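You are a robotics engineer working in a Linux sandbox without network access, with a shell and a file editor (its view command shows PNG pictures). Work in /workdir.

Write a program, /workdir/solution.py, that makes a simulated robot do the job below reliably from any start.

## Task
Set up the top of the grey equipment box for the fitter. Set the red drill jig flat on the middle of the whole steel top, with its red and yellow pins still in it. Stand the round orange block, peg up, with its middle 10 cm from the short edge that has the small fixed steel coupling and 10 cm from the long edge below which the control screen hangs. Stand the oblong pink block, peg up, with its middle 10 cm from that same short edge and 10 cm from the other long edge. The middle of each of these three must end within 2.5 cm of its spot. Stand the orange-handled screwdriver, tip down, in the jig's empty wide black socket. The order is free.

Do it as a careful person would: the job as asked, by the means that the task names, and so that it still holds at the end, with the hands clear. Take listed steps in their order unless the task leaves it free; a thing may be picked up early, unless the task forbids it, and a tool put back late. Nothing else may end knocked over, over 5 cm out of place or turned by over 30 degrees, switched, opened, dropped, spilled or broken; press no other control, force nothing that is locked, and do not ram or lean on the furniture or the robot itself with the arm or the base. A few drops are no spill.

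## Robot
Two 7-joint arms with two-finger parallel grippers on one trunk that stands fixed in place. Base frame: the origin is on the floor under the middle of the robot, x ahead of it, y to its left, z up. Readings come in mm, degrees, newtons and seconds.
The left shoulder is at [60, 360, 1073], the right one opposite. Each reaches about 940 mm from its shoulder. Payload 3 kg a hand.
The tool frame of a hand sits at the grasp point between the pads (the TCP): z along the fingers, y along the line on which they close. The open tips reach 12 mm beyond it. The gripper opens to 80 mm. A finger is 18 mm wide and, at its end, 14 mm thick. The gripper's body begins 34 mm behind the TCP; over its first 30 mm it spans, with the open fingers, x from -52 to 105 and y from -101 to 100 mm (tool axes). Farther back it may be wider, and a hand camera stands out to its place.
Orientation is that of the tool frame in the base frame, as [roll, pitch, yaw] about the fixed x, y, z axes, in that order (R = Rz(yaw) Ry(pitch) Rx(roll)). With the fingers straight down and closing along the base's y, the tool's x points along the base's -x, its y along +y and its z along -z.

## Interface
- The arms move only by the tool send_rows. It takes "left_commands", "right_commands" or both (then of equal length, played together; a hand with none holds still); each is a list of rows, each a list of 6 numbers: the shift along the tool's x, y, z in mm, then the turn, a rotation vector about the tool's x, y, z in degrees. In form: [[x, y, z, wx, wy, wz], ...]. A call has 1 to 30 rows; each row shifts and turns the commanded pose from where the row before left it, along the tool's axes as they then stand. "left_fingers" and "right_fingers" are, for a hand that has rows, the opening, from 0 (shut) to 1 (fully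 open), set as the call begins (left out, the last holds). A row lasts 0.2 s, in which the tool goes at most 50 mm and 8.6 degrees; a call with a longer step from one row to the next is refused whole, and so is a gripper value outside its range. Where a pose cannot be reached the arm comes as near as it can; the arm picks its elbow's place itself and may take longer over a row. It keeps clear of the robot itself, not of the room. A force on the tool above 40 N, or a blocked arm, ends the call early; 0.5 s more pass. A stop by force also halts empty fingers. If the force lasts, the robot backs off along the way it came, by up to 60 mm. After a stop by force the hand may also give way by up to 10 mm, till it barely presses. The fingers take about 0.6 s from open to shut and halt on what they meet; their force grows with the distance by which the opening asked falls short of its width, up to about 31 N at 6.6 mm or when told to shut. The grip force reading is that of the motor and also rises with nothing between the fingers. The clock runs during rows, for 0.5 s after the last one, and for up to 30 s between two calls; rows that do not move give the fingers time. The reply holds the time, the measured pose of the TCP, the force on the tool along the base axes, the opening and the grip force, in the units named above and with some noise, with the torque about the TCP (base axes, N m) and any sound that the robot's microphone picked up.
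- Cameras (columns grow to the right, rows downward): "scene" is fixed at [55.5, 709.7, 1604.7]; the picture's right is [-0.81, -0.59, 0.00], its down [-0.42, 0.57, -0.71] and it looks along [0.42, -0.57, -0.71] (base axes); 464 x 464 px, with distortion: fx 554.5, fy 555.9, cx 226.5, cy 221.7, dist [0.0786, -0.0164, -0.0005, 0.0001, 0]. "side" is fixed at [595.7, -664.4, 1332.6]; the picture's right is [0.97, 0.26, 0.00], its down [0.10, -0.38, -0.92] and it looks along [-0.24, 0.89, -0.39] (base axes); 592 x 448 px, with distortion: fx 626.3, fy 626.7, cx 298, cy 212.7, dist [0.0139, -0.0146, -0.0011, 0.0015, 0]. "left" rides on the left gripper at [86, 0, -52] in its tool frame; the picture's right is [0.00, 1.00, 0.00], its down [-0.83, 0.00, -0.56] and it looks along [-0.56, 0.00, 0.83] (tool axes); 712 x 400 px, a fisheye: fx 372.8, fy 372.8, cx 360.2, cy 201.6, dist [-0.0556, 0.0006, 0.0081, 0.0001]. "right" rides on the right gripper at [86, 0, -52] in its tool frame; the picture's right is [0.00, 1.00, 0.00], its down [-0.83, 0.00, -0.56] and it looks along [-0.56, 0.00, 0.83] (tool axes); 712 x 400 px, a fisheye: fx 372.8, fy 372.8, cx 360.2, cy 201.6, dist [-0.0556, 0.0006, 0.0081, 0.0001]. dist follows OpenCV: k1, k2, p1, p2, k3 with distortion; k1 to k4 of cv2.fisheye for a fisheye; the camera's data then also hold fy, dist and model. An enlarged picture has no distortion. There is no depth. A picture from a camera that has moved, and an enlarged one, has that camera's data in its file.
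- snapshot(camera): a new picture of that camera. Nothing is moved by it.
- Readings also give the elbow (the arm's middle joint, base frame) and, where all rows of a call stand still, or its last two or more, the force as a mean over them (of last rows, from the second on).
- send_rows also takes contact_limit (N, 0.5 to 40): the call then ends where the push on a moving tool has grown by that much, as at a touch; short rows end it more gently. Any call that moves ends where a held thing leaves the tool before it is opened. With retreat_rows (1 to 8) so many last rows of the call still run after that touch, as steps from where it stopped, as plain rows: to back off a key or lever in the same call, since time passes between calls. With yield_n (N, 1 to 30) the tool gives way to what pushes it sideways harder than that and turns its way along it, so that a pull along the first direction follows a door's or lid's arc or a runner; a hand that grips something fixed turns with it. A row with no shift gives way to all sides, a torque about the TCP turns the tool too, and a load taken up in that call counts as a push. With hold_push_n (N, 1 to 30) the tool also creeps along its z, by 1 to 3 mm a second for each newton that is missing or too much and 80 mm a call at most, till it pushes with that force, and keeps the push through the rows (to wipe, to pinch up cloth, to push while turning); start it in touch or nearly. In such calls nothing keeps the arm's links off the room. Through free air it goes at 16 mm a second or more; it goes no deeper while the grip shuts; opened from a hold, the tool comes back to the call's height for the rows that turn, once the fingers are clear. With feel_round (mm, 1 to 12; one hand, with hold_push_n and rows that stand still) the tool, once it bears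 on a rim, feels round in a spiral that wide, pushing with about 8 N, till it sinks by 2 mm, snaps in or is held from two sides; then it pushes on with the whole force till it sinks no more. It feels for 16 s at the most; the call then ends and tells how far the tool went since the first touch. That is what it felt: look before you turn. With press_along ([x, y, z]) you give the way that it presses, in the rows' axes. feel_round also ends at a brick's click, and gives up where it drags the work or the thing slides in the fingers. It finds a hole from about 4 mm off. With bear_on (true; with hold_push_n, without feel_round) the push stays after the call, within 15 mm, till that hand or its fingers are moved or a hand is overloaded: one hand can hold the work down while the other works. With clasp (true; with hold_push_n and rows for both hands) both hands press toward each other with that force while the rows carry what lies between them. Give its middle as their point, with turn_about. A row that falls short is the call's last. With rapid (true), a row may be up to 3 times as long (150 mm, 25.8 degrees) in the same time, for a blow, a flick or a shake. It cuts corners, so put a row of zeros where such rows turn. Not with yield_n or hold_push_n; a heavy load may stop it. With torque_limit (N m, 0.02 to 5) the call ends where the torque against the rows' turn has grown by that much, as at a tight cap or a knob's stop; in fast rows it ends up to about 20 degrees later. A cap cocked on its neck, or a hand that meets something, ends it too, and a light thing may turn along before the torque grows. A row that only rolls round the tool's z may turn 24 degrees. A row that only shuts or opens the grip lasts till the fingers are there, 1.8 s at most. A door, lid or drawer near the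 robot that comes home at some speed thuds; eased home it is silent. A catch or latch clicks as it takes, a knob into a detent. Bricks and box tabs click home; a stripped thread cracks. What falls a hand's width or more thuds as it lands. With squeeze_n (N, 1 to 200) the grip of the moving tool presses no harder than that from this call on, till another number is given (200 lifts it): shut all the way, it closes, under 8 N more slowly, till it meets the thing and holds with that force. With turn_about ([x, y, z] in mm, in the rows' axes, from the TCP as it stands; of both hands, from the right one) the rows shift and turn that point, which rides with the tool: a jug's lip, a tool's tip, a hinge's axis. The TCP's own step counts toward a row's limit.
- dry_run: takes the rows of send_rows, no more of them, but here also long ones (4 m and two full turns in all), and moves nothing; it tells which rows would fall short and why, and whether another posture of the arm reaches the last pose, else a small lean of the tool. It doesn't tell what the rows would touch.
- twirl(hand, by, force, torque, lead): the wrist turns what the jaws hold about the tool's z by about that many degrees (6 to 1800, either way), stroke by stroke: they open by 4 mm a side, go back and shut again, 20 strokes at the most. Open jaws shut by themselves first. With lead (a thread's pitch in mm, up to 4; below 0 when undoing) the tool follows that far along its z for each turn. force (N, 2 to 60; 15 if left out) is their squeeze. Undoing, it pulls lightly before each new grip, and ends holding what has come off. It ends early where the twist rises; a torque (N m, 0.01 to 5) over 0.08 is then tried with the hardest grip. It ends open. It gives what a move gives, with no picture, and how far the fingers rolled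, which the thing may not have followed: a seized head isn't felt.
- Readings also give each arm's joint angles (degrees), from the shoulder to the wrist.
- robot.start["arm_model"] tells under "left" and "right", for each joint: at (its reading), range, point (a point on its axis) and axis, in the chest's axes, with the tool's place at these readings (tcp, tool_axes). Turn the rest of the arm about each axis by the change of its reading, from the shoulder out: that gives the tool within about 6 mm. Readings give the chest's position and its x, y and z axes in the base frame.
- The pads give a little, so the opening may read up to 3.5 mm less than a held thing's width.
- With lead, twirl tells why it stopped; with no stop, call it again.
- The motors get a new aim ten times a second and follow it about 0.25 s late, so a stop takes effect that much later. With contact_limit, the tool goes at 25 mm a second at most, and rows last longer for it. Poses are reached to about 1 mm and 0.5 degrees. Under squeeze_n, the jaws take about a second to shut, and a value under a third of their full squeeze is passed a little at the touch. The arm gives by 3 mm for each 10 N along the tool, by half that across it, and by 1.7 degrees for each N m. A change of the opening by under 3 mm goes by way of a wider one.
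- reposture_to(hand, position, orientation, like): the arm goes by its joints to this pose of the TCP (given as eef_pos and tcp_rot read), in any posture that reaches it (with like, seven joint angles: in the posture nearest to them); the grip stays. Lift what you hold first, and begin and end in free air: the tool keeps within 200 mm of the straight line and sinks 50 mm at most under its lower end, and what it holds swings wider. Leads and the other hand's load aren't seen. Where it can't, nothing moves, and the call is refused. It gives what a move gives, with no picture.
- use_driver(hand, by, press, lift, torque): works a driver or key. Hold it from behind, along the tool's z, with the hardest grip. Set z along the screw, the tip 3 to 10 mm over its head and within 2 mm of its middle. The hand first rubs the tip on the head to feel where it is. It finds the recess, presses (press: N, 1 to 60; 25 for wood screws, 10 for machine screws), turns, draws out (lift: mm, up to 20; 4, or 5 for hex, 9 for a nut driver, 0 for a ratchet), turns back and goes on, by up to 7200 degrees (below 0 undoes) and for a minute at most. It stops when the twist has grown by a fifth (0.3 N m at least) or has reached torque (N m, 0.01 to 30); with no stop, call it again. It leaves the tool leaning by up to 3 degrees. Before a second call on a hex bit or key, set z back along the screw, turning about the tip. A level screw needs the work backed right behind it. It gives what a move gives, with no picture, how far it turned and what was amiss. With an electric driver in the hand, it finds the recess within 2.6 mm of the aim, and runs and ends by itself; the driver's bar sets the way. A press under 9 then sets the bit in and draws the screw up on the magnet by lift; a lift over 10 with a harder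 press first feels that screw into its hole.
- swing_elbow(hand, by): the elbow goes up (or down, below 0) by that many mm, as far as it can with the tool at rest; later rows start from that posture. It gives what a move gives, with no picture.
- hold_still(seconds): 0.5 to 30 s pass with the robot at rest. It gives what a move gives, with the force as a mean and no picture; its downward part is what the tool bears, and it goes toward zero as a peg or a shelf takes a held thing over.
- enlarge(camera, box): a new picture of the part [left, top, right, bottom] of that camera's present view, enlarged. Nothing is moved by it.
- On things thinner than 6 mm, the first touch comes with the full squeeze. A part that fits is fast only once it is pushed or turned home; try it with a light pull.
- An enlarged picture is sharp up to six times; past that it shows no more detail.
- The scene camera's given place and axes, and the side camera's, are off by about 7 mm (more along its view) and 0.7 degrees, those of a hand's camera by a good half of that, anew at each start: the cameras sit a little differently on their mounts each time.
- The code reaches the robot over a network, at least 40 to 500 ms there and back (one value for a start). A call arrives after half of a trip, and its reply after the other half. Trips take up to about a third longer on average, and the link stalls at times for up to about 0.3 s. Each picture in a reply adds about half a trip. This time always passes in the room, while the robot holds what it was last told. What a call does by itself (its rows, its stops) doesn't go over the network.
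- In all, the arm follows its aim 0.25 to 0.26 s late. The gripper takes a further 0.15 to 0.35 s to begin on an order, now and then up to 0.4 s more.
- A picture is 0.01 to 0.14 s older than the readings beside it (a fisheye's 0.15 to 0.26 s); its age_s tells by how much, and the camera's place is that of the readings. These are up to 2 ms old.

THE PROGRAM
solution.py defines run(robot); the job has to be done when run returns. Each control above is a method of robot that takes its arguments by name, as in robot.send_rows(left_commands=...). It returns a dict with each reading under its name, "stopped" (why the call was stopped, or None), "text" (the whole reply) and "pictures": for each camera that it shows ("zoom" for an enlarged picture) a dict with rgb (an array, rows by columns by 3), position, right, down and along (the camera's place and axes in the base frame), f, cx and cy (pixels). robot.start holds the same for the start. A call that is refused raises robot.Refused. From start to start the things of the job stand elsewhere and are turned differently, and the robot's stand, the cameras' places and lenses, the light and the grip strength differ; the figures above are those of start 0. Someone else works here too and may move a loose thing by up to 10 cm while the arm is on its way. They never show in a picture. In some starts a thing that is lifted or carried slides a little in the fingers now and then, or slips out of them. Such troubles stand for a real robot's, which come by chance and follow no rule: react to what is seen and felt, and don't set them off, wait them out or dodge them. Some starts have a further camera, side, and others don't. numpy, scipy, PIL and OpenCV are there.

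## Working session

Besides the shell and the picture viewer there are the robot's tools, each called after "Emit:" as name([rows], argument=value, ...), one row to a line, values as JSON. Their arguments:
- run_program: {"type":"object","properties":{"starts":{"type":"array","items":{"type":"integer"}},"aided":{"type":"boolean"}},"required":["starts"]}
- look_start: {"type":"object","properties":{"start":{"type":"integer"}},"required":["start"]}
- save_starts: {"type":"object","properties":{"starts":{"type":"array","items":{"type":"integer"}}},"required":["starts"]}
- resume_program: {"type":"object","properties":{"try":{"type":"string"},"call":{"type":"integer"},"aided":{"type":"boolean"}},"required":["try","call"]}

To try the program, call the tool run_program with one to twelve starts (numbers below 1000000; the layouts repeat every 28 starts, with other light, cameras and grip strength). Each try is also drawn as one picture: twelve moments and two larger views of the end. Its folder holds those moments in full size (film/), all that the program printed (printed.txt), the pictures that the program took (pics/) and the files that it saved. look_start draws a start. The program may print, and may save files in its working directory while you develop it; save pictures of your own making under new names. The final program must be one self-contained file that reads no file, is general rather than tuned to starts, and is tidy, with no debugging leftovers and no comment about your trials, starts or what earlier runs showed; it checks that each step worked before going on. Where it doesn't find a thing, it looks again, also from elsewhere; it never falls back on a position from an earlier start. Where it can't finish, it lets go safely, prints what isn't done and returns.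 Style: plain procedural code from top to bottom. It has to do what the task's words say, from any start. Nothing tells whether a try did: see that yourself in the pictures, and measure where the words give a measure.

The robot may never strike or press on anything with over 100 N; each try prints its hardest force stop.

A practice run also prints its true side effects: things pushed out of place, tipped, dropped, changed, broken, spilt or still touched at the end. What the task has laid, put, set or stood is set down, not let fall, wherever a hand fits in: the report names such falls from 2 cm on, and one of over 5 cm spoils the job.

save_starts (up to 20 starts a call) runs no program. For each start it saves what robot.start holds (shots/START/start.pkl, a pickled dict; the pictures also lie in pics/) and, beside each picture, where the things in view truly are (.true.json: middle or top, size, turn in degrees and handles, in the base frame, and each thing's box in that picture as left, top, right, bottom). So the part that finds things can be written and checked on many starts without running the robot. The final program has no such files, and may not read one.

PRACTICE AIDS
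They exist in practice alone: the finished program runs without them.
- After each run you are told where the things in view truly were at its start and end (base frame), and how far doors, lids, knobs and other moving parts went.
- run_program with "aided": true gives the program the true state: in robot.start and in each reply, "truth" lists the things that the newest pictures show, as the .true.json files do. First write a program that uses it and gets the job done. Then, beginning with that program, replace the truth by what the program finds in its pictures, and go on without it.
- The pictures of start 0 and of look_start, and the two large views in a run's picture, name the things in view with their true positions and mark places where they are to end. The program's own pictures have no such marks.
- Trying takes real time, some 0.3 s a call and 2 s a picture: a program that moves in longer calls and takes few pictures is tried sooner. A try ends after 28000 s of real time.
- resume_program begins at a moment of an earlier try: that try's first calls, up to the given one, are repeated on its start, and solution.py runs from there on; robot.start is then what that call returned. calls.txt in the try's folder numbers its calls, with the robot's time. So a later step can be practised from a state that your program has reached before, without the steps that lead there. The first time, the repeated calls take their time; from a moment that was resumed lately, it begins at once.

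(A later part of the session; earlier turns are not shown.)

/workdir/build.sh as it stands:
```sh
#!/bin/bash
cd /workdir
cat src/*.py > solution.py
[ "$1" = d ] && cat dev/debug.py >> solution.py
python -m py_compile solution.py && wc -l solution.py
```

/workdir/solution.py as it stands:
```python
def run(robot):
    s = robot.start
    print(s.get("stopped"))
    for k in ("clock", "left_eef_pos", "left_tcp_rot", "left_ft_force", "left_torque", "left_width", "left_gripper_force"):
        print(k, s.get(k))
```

```bash
cd /workdir; ./build.sh; cmp solution.py /tmp/clean_v5.py && echo same; cat src/a_shapes.py src/b_arms.py; grep -nE "open\(|pickle|truth|import " solution.py
```

```text
1454 solution.py
same
"""Set up the top of the equipment box: drill jig, round block, oblong block and screwdriver.

The cameras find the things by colour and fit their known shapes to the edges in the pictures. Each
thing is looked at again just before it is gripped, carried low round the others, set down by touch
and checked. If the fingers can't hold the heavy jig up, they slide it along the top instead.
Lengths are in mm, angles in degrees; a pose is a 4 x 4 matrix in the base frame.
"""
import itertools

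import cv2
import numpy as np
from scipy.sparse import coo_matrix, csgraph
from scipy.spatial import ConvexHull, cKDTree
from scipy.spatial.transform import Rotation

HANDS = ("left", "right")
JOB = ("round", "jig", "oblong", "driver")
BLOCKS = ("round", "oblong")
TITLES = {"round": "round block", "jig": "drill jig", "oblong": "oblong block", "driver": "screwdriver"}

# The steel top. In its frame the coupling is at the -y end, which puts the screen below the -x edge.
TOP_WIDTH, TOP_LENGTH, TOP_CORNER, TOP_HEIGHT = 450.0, 688.0, 40.0, 866.0
COUPLING = np.array([-4.0, 39.0 - TOP_LENGTH / 2, 0.0])
FROM_EDGE = 100.0
SPOTS = {"jig": (0.0, 0.0, 0.0),
         "round": (FROM_EDGE - TOP_WIDTH / 2, FROM_EDGE - TOP_LENGTH / 2, 0.0),
         "oblong": (TOP_WIDTH / 2 - FROM_EDGE, FROM_EDGE - TOP_LENGTH / 2, 0.0)}

# Points in the frames of the jig and of the screwdriver, whose y runs from mid-handle to the tip.
SOCKET_FLOOR, SOCKET_RIM = np.array([0.0, 65.0, 1.0]), np.array([0.0, 65.0, 42.5])
TIP = np.array([0.0, 109.8, 0.0])
HANDLE_RADIUS = 13.0
LEAN = 13.5  # of the screwdriver as it rests in the socket


# ---------------------------------------------------------------- geometry

def combinations(*choices):
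    """One array for each list of choices; together they hold every way to take one from each."""
    return np.array(list(itertools.product(*choices))).T


def frame(place=(0, 0, 0), spin=(0, 0, 0)):
    """Pose from a place and a rotation vector; either may be a stack."""
    place, spin = np.broadcast_arrays(np.asarray(place, float), np.asarray(spin, float))
    pose = np.tile(np.eye(4), place.shape[:-1] + (1, 1))
    pose[..., :3, :3] = Rotation.from_rotvec(np.radians(spin.reshape(-1, 3))).as_matrix().reshape(place.shape + (3,))
    pose[..., :3, 3] = place
    return pose


def spin_of(pose):
    rotations = Rotation.from_matrix(pose[..., :3, :3].reshape(-1, 3, 3))
    return rotations.as_rotvec(degrees=True).reshape(pose.shape[:-2] + (3,))


def azimuth(direction):
    return np.degrees(np.arctan2(direction[..., 1], direction[..., 0]))


def upward(amount):
    return np.multiply.outer(amount, [0.0, 0.0, 1.0])


def placed(pose, points):
    """Points of a frame (or of each of a stack of frames) in the base frame."""
    points = np.asarray(points, float)
    origin = pose[..., :3, 3] if points.ndim == 1 else pose[..., None, :3, 3]
    return points @ np.swapaxes(pose[..., :3, :3], -1, -2) + origin


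def moved(pose, shift=(0, 0, 0), spin=(0, 0, 0)):
    """A pose shifted along the base axes and turned about its own origin."""
    origin = pose[..., :3, 3]
    return frame(origin + shift, spin) @ frame(-origin) @ pose


def difference(first, last):
    return last[..., :3, 3] - first[..., :3, 3], spin_of(last @ np.linalg.inv(first))


def between(first, last, share):
    shift, spin = difference(first, last)
    return moved(first, shift * share, spin * share)


def hand_down(heading, tilt):
    """Tool axes with the fingers down, leaning by tilt towards heading and closing across it."""
    return frame(spin=upward(heading)) @ frame(spin=np.multiply.outer(180.0 - np.asarray(tilt), [0, 1, 0]))


def outline(width, length, corner):
    angle = np.radians(np.linspace(0, 90, 7))
    quarter = np.c_[width / 2 - corner + corner * np.cos(angle), length / 2 - corner + corner * np.sin(angle)]
    return np.vstack([quarter, quarter[::-1] * [-1, 1], -quarter, quarter[::-1] * [1, -1]])


def solid(corners, rounding, cue):
    """A convex part. Its cue lists mixes of red, green and blue, one of which drops off at its outline."""
    low, high = corners.min(0), corners.max(0)
    return {"corners": corners, "planes": np.unique(ConvexHull(corners).equations.round(4), axis=0),
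            "middle": (low + high) / 2, "half": (high - low) / 2, "rounding": rounding, "cue": cue}


def slab(width, length, corner, low, high, cue=None, bevel=0.5, at=(0, 0)):
    levels = (low, 0), (high - bevel, 0), (high - 0.3 * bevel, 0.3 * bevel), (high, bevel)
    rings = [np.insert(outline(width - 2 * inset, length - 2 * inset, corner - inset) + at, 2, z, axis=1)
             for z, inset in levels]
    return solid(np.vstack(rings), corner, cue)


def post(diameter, low, high, cue=None, bevel=0.5, at=(0, 0)):
    return slab(diameter, diameter, diameter / 2, low, high, cue, bevel, at)


def rod(diameter, start, end, cue=None, sides=16):
    angle = np.arange(sides) * 2 * np.pi / sides
    ring = np.c_[np.cos(angle), np.sin(angle)] * diameter / 2
    return solid(np.vstack([np.insert(ring, 1, y, axis=1) for y in (start, end)]), 0.0, cue)


def pad(side):
    ring = outline(18.9, 40.0, 6.0) - [0, 8.1]
    ring[:, 1] = np.maximum(ring[:, 1], -5.3)
    return solid(np.vstack([np.insert(ring, 1, side * y, axis=1) for y in (40.0, 48.6)]), 0.0, BLACK)


WARM, DARK, PALE, BLACK = [(1.0, -0.3, -0.7)], [(-1.0, 0.0, 0.0)], [(-0.6, 0.0, 1.0)], [(-0.33, -0.33, -0.33)]
LESS_RED = [(-0.6, 2.0, -1.4)]

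# The part that the fingers hold comes first. Pegs are given at every place where they may stand.
SHAPES = {
    "jig": [post(26.6, 12.3, 38.5, DARK), slab(149, 199.5, 12.4, 0, 12.3, WARM, 1.5),
            post(36.7, 12.3, 42.5, DARK, at=(0, 65)), post(26.6, 12.3, 38.5, DARK, at=(0, -65)),
            post(25, 42, 75), post(27, 42, 91, at=(0, -65))],
    "round": [post(76.3, 0, 60.2, WARM, 2), post(44, 59, 83)],
    "oblong": [slab(114.2, 70, 12, 0, 60.2, WARM, 2), post(16, 59, 83, at=(40, 0)), post(16, 59, 83, at=(-40, 0))],
    "driver": [rod(29.8, -49.2, 49.2, WARM + LESS_RED, 6), rod(21, -59.2, -49.2, DARK), rod(18, 49.2, 75.2),
               rod(6.8, 75.2, TIP[1], DARK)],
    "packs": [slab(229, 114, 12, 0, 49), slab(227, 112, 12, 49, 53, PALE, 2)],
    "coupling": [post(44, 0, 53)],
    "pads": [pad(1), pad(-1)],
    "room for the hand": [slab(216, 70, 10, 18, 80)],
}
SHAPES["cap and shaft"] = SHAPES["driver"][1:]
FAR = 30.0  # gaps wider than this are all alike


def shell(lower, upper, spacing):
    """Points on the surface of a tapered box; each end is (x from, x to, y from, y to, z)."""
    lower, upper = np.array(lower, float), np.array(upper, float)
    sizes = np.abs([upper[1] - upper[0], upper[3] - upper[2], upper[4] - lower[4]])
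    grid = combinations(*(np.linspace(0, 1, int(size / spacing) + 2) for size in sizes)).T
    x, y, z = grid[(grid % 1 == 0).any(1)].T
    ends = lower + np.outer(z, upper - lower)
    return np.c_[ends[:, 0] + x * (ends[:, 1] - ends[:, 0]), ends[:, 2] + y * (ends[:, 3] - ends[:, 2]), ends[:, 4]]


def finger_points(opening):
    finger = np.vstack([shell((-3.5, 3.5, 0, 14, 12), (-8.5, 8.5, 0, 14, 9), 12),
                        shell((-9.5, 9.5, 0, 15, 5), (-10.5, 10.5, 0, 27, -34), 12)]) + [0, opening / 2, 0]
    return np.vstack([finger, finger * [1, -1, 1]])


# The rest of a hand, in the tool frame: body, side box, camera, camera stalk and wrist.
HAND_POINTS = np.vstack([shell((-20, 20, -102, 102, -34), (-30, 30, -102, 102, -110), 16),
                         shell((-52, -28, -20, 20, -40), (-52, -28, -20, 20, -80), 16),
                         shell((70, 106, -17, 17, -47), (70, 106, -17, 17, -84), 19),
                         shell((30, 70, -8, 8, -70), (30, 70, -8, 8, -95), 26),
                         shell((-48, 48, -70, 70, -115), (-48, 48, -48, 48, -260), 40)])
PAD_MIDDLE = 3.3  # along the tool's z


def thing_points(name):
    """Points along the lengthwise edges of a thing's parts."""
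    points = []
    for part in SHAPES[name]:
        corners = part["corners"] - part["middle"]
        if name == "driver":
            points += [corners * [1, share, 1] + part["middle"] for share in (0, 0.5, 1)]
        else:
            ring = corners[:28]
            points += [(ring + (np.roll(ring, 1, 0) - ring) * share) * [1, 1, level] + part["middle"]
                       for share in np.arange(8) / 8 for level in (-1, 0, 1)]
    points = np.vstack(points)
    return points[np.unique(np.round(points / 9), axis=0, return_index=True)[1]]


def gaps(things, points, skip=None):
    """Distance from each set of points to each part of the (name, pose) things: below 0 inside, FAR at most."""
    flat = points.reshape(-1, 3)
    found = [np.full(len(flat) // points.shape[-2], FAR)]
    for name, pose in things:
        corners = placed(pose, np.vstack([part["corners"] for part in SHAPES[name]]))
        near = np.flatnonzero(flat[:, 2] < corners[:, 2].max() + FAR)
        for axis in (0, 1):
            along = flat[near, axis]
            near = near[(along > corners[:, axis].min() - FAR) & (along < corners[:, axis].max() + FAR)]
        local = placed(np.linalg.inv(pose), flat[near])
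        for part in SHAPES[name]:
            if part is not skip:
                x, y, z = (np.abs(local - part["middle"]) - part["half"]).T
                aside = box_distance(x + part["rounding"], y + part["rounding"]) - part["rounding"]
                found.append(found[0].copy())
                np.minimum.at(found[-1], near // points.shape[-2], box_distance(aside, z))
    return np.reshape(found, (-1, *points.shape[:-2]))


def crowding(distances):
    """Cost of coming that near to each part."""
    return (30 / np.maximum(distances, 0.5) - 30 / FAR + 20 * np.maximum(-distances, 0)).sum(0)


def box_distance(first, second):
    return np.hypot(np.maximum(first, 0), np.maximum(second, 0)) + np.minimum(np.maximum(first, second), 0)


def inside_top(top, points):
    """How far points lie inside the rim of the top."""
    local = np.abs(placed(np.linalg.inv(top), points))
    return np.minimum(TOP_WIDTH / 2 - local[..., 0], TOP_LENGTH / 2 - local[..., 1])


# ---------------------------------------------------------------- arm geometry

EASY_JOINTS = np.array([0.0, 0.0, 0.0, 100.0, 0.0, 75.0, -45.0])


def other(hand):
    return HANDS[hand == "left"]


def read_arm(start, hand):
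    model = start["arm_model"][hand]
    chest, axes = np.array(start["chest position"], float), np.array(start["chest axes"], float)
    axis = np.array(model["axis"], float) @ axes
    axis /= np.linalg.norm(axis, axis=1, keepdims=True)
    tool = frame(chest + np.array(model["tcp"], float) @ axes)
    tool[:3, :3] = (np.array(model["tool_axes"], float) @ axes).T
    return {"at": np.array(model["at"], float), "range": np.array(model["range"], float), "tool": tool,
            "point": chest + np.array(model["point"], float) @ axes, "axis": axis,
            "other shoulder": chest + np.array(start["arm_model"][other(hand)]["point"][0], float) @ axes}


def forward(arm, joints):
    """Tool poses, and a point on each joint's axis with that axis, for a stack of joint angles."""
    chain = np.tile(np.eye(4), (len(joints), 1, 1))
    points, axes = [], []
    for point, axis, angle in zip(arm["point"], arm["axis"], np.radians(joints - arm["at"]).T):
        points.append(placed(chain, point))
        axes.append(chain[:, :3, :3] @ axis)
        twist = np.zeros((4, 4))
        twist[:3] = np.c_[np.cross(np.eye(3), axis), np.cross(point, axis)]
        angle = angle[:, None, None]
        chain = chain @ (np.eye(4) + np.sin(angle) * twist + (1 - np.cos(angle)) * (twist @ twist))
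    return chain @ arm["tool"], np.stack(points, 1), np.stack(axes, 1)


def inverse(arm, tools, seeds=None, steps=30):
    """Joint angles for a stack of tool poses, and the room left to joint limits and the other arm (below 0: none)."""
    low, high = arm["range"][:, 0] + 2, arm["range"][:, 1] - 2
    low[3] = 30
    if seeds is None:
        bearing, sense = azimuth(tools[:, :3, 3] - arm["point"][0]), np.sign(arm["axis"][0][2])
        seeds = np.tile(EASY_JOINTS, (len(tools), 1))
        seeds[:, 0] = sense * bearing
        seeds[:, 6] = (sense * (bearing + 90 - azimuth(tools[:, :3, 1])) + 225) % 360 - 225
    joints = np.array(np.broadcast_to(seeds, (len(tools), 7)))
    for step in range(steps + 1):
        reached, points, axes = forward(arm, joints)
        turn = tools[:, :3, :3] @ reached[:, :3, :3].swapaxes(1, 2)
        error = np.hstack([(tools - reached)[:, :3, 3] / 300, np.radians(spin_of(turn))])
        if step == steps:
            break
        rates = np.concatenate([np.cross(axes, reached[:, None, :3, 3] - points) / 300, axes], 2)
        jacobian = rates.swapaxes(1, 2)
        wish = (EASY_JOINTS - joints) * [0.05, 0.02, 0.2, 0, 0.03, 0, 0]
        wish += 0.5 * (np.clip(joints, low + 25, high - 25) - joints)
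        wish = np.radians(wish)[..., None] * (step < steps - 5)
        change = rates @ np.linalg.solve(jacobian @ rates + 1e-3 * np.eye(6), error[..., None] - jacobian @ wish)
        change = np.degrees(wish + change)[..., 0]
        joints = np.clip(joints + change / np.maximum(1, np.abs(change).max(1, keepdims=True) / 20), low, high)
    apart = np.linalg.norm((points[:, 5] - arm["other shoulder"])[:, :2], axis=1)
    room = np.minimum(np.minimum(joints - low, high - joints).min(1), (apart - 235) / 2)
    return joints, np.where(np.abs(error).max(1) < 0.003, room, -1.0)


def tool_pose(world, hand):
    reading = world["reading"]
    turn = Rotation.from_euler("xyz", reading[hand + "_tcp_rot"], degrees=True)
    return frame(reading[hand + "_eef_pos"], turn.as_rotvec(degrees=True))


def grip_pose(world, hand):
    """The tool pose, shifted to where the hand's camera sees the pads."""
    return tool_pose(world, hand) @ world["pad shifts"][hand]


def robot_balls(world):
    """Centres and radii of balls that cover both arms as they stand."""
    balls = []
    for hand in HANDS:
        reading, tool = world["reading"], tool_pose(world, hand)
        points = forward(world["arms"][hand], np.array([reading[hand + "_joint angles"]], float))[1][0]
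        chain = [points[1], points[3], points[5], placed(tool, [0, 0, -230]), placed(tool, [0, 0, -160])]
        limbs = np.vstack([np.linspace(first, last, 8) for first, last in zip(chain, chain[1:])])
        fingers = placed(tool, finger_points(reading[hand + "_width"]))
        for centres, radius in (limbs, 68), (placed(tool, HAND_POINTS), 12), (fingers, 6):
            balls.append(np.insert(centres, 3, radius, axis=1))
    return np.vstack(balls)

8:import itertools
10:import cv2
11:import numpy as np
12:from scipy.sparse import coo_matrix, csgraph
13:from scipy.spatial import ConvexHull, cKDTree
14:from scipy.spatial.transform import Rotation
```

```bash
cd /workdir; cat src/e_look.py; ls runs | sed 's/.*start//' | sort -n | uniq | tail -8
```

```text
# ---------------------------------------------------------------- looking

def take_views(world, cameras, zoom_on=None):
    """New pictures; with zoom_on, a camera that is far from that point gives an enlarged one."""
    command(world, "hold_still", seconds=0.5)
    views = []
    for camera in cameras:
        view = make_view(world, camera, world["robot"].snapshot(camera=camera)["pictures"][camera])
        if zoom_on is not None and np.linalg.norm(zoom_on - view["position"]) > 300:
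            pixel, half = project(world, view, zoom_on), 140 * view["f"] / np.linalg.norm(zoom_on - view["position"])
            size = view["blocked"].shape[::-1]
            if (pixel > 0).all() and (pixel < size).all():
                box = np.clip([pixel - half, pixel + half], 0, size).astype(int).ravel().tolist()
                view = make_view(world, camera, world["robot"].enlarge(camera=camera, box=box)["pictures"]["zoom"])
        views.append(view)
    return views


def freedoms(world, name, seed):
    """The ways in which a thing may differ from a guess, likeliest first, each with the guess made to suit."""
    if name != "driver":
        return [(FLAT, seed)]
    if world["holding"]:
        across = grip_pose(world, world["holding"][0])[:3, 1]
        skew_axis = np.cross(across, seed[:3, 1])
        skew_axis /= np.linalg.norm(skew_axis)
        between_pads = FREE - np.outer(np.r_[0, 0, 0, skew_axis], np.r_[0, 0, 0, skew_axis])
        return [(between_pads, moved(seed, spin=skew_axis * np.degrees(np.arcsin(across @ seed[:3, 1]))))]
    lying = abs(seed[2, 1]) < 0.01 and abs(seed[2, 3] - world["height"] - HANDLE_RADIUS) < 1.5
    return [(FLAT, seed), (FREE, seed)] if lying else [(FREE, seed)]


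def try_pose(world, views, name, seed, reaches=(20, 12, 8, 4, 2)):
    """Fit a thing from a guess. Returns the share of its outline that is seen to match, its size, and the pose."""
    trials = []
    for freedom, guess in freedoms(world, name, seed):
        if not trials or trials[0][0] < 0.65:
            poses = {thing: pose for thing, pose in world["poses"].items() if thing not in world["unsure"]}
            poses[name] = guess
            matched, count = fit(world, views, poses, [name], reaches, freedom)[name]
            trials.append((matched / (count + 10) - 0.1 * len(trials), count, poses[name]))
    return max(trials, key=lambda trial: trial[0])


def guesses(world, views, name):
    """Poses from which to look for a thing that isn't just where it was thought to be."""
    old, seeds = world["poses"].get(name), []
    if name == "driver" and world["holding"]:
        across = grip_pose(world, world["holding"][0])[:3, 1]
        return [*(moved(old, old[:3, 1] * slide) for slide in (-30, -15, 15, 30)),
                *(moved(old, spin=across * angle) for angle in (-24, -12, 12, 24))]
    if name == "driver" and "jig" in world["poses"] and "top" in world:
        pivot = frame(placed(world["poses"]["jig"], SOCKET_FLOOR) + upward(32))
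        seeds += [pivot @ frame(spin=upward(heading)) @ frame(spin=[LEAN - 90, 0, 0]) @ frame([0, 32, 0] - TIP)
                  for heading in range(0, 360, 30)]
    known = old is not None and name not in world["unsure"]
    if known:
        seeds += search_thing(world, views, name, old[:3, 3], 220)
    if not known or "top" not in world:
        seeds += search_thing(world, views, name, world["middle"], 450 if "top" in world else 700)
    return seeds


def differs(name, first, last):
    """Whether two poses of a thing are farther apart than a fit to poor views may err."""
    shift, spin = difference(first, last)
    return np.linalg.norm(shift) > 8 or np.linalg.norm(spin) > 8 and name != "round"


def update(world, views, name, wanted, enough=0.5):
    """Bring a thing's pose up to date. A wanted thing that doesn't show clearly is marked as unsure.

    A thing that is only seen in passing keeps its pose unless the pictures clearly show that it has moved.
    """
    best = (0.0, 0, None)
    if name in world["poses"]:
        best = try_pose(world, views, name, world["poses"][name], (8, 4, 2, 1.5))
        if not wanted and best[1] < (80 if best[0] > 0.5 else 30):
            return
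    if best[0] < (0.8 if wanted else 0.65):
        to_beat = best[0] + (0.03 if wanted else 0.15)
        for seed in guesses(world, views, name):
            trial = try_pose(world, views, name, seed)
            if trial[0] > to_beat and trial[1] >= max(30 if wanted else 80, 0.5 * best[0] * best[1]):
                best, to_beat = trial, trial[0] + 0.03
    if best[0] > (enough if wanted else 0.65):
        if wanted or name in world["unsure"] or differs(name, world["poses"][name], best[2]):
            world["poses"][name] = best[2]
        world["unsure"].discard(name)
    elif wanted:
        world["unsure"].add(name)


def tell_ends_apart(world, views):
    """Turn the lying screwdriver's pose the way round that its black cap and shaft show, or mark it as unsure."""
    choices, scores = world["poses"]["driver"] @ frame(spin=upward([0, 180])), []
    for pose in choices:
        poses = {**world["poses"], "driver": pose, "cap and shaft": pose}
        matched, count = fit(world, views, poses, ["cap and shaft"], (2,), FIXED)["cap and shaft"]
        scores.append(2 * matched - count)
    if np.ptp(scores) < 15:
        world["unsure"].add("driver")
    else:
        world["poses"]["driver"] = choices[np.argmax(scores)]


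def look(world, wanted, cameras=HANDS, zoom_on=None):
    """Take pictures and update all things. True if the wanted ones were seen."""
    views = take_views(world, cameras, zoom_on)
    for name in FACES:
        update(world, views, name, name in wanted)
    if "driver" in set(wanted) - world["unsure"] and not world["holding"] and abs(world["poses"]["driver"][2, 1]) < 0.5:
        tell_ends_apart(world, views)
    return not world["unsure"] & set(wanted)


def calibrate_pads(world, hand, views):
    """Measure where the open pads are in the tool frame, as this hand's camera sees them."""
    shifts = []
    for view in views:
        if view["camera"] == hand:
            poses = {"pads": view["tool"]}
            bare = dict(view, blocked=np.full_like(view["blocked"], 1e4))
            matched, count = fit(world, [bare], poses, ["pads"], (5, 3, 2, 1, 1), SHIFT_ONLY)["pads"]
            if matched > 0.6 * count > 0:
                shifts.append(placed(np.linalg.inv(view["tool"]), poses["pads"][:3, 3]))
    if shifts:
        world["pad shifts"][hand] = frame(np.median(shifts, 0))


def survey(world, views, swing):
    """Add pictures from several sides, calibrate the cameras on the things, and find the top and its coupling."""
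    for name in FACES:
        update(world, views, name, True, 0.2)
    if not set(JOB) - world["unsure"]:
        world["middle"] = world["middle"] + [0, 8 * swing, 0]
    else:
        world["middle"] = search_top(world, views)[0][:3, 3]
    centre = world["poses"]["jig"][:3, 3] if "jig" in world["poses"] else world["middle"]
    for hand, side in zip(HANDS[::-1], (-1, 1)):
        bearing = azimuth(centre - world["arms"][hand]["point"][0]) + swing
        for aim in ((world["middle"] + [0, 120 * side, 0], 480, swing, -25), (centre, 280, bearing - 80, -15),
                    (centre, 260, bearing, 15), (centre, 280, bearing + 80, -15)):
            if aim_camera(world, hand, *aim):
                views += take_views(world, [hand])

    for enough in (0.2, 0.45):
        for name in FACES:
            update(world, views, name, True, enough)
        names = [name for name in JOB if name not in world["unsure"]]
        if not names:
            return False
        far = [view for view in views if view["camera"] not in HANDS]
        fit(world, far, world["poses"], names, (45, 30, 18, 10), FIXED, world["cameras"])
        fit(world, views, world["poses"], names, (10, 6, 3, 2, 1.5, 1.5), FLAT, world["cameras"])
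    for hand in HANDS:
        calibrate_pads(world, hand, views)

    top, strength = search_top(world, views)
    ends = [top, top @ frame(spin=upward(180))]
    contrasts = [coupling_contrast(world, views, end) for end in ends]
    if strength < 0.1 or max(contrasts) < max(3, 1.5 * min(contrasts)):
        return False
    world["top"] = ends[np.argmax(contrasts)]
    world["middle"] = top[:3, 3]
    world["poses"]["coupling"] = world["top"] @ frame(COUPLING)
    update(world, views, "packs", True, 0.45)
    return True


def look_elsewhere(world, name, attempt):
    """Look for a thing with both hands, from sides that change with each attempt."""
    target = world["poses"][name][:3, 3] if name in world["poses"] and attempt % 2 == 0 else world["middle"]
    views = []
    for hand, side in zip(HANDS, (1, -1)):
        if aim_camera(world, hand, target, 330 + 120 * (attempt % 2), side * (35 * attempt % 140 - 70), -10):
            views += take_views(world, [hand])
    views += take_views(world, [camera for camera in world["cameras"] if camera not in HANDS])
    for thing in FACES:
        update(world, views, thing, thing == name or thing in world["unsure"])

384
385
386
387
388
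389
390
391
```

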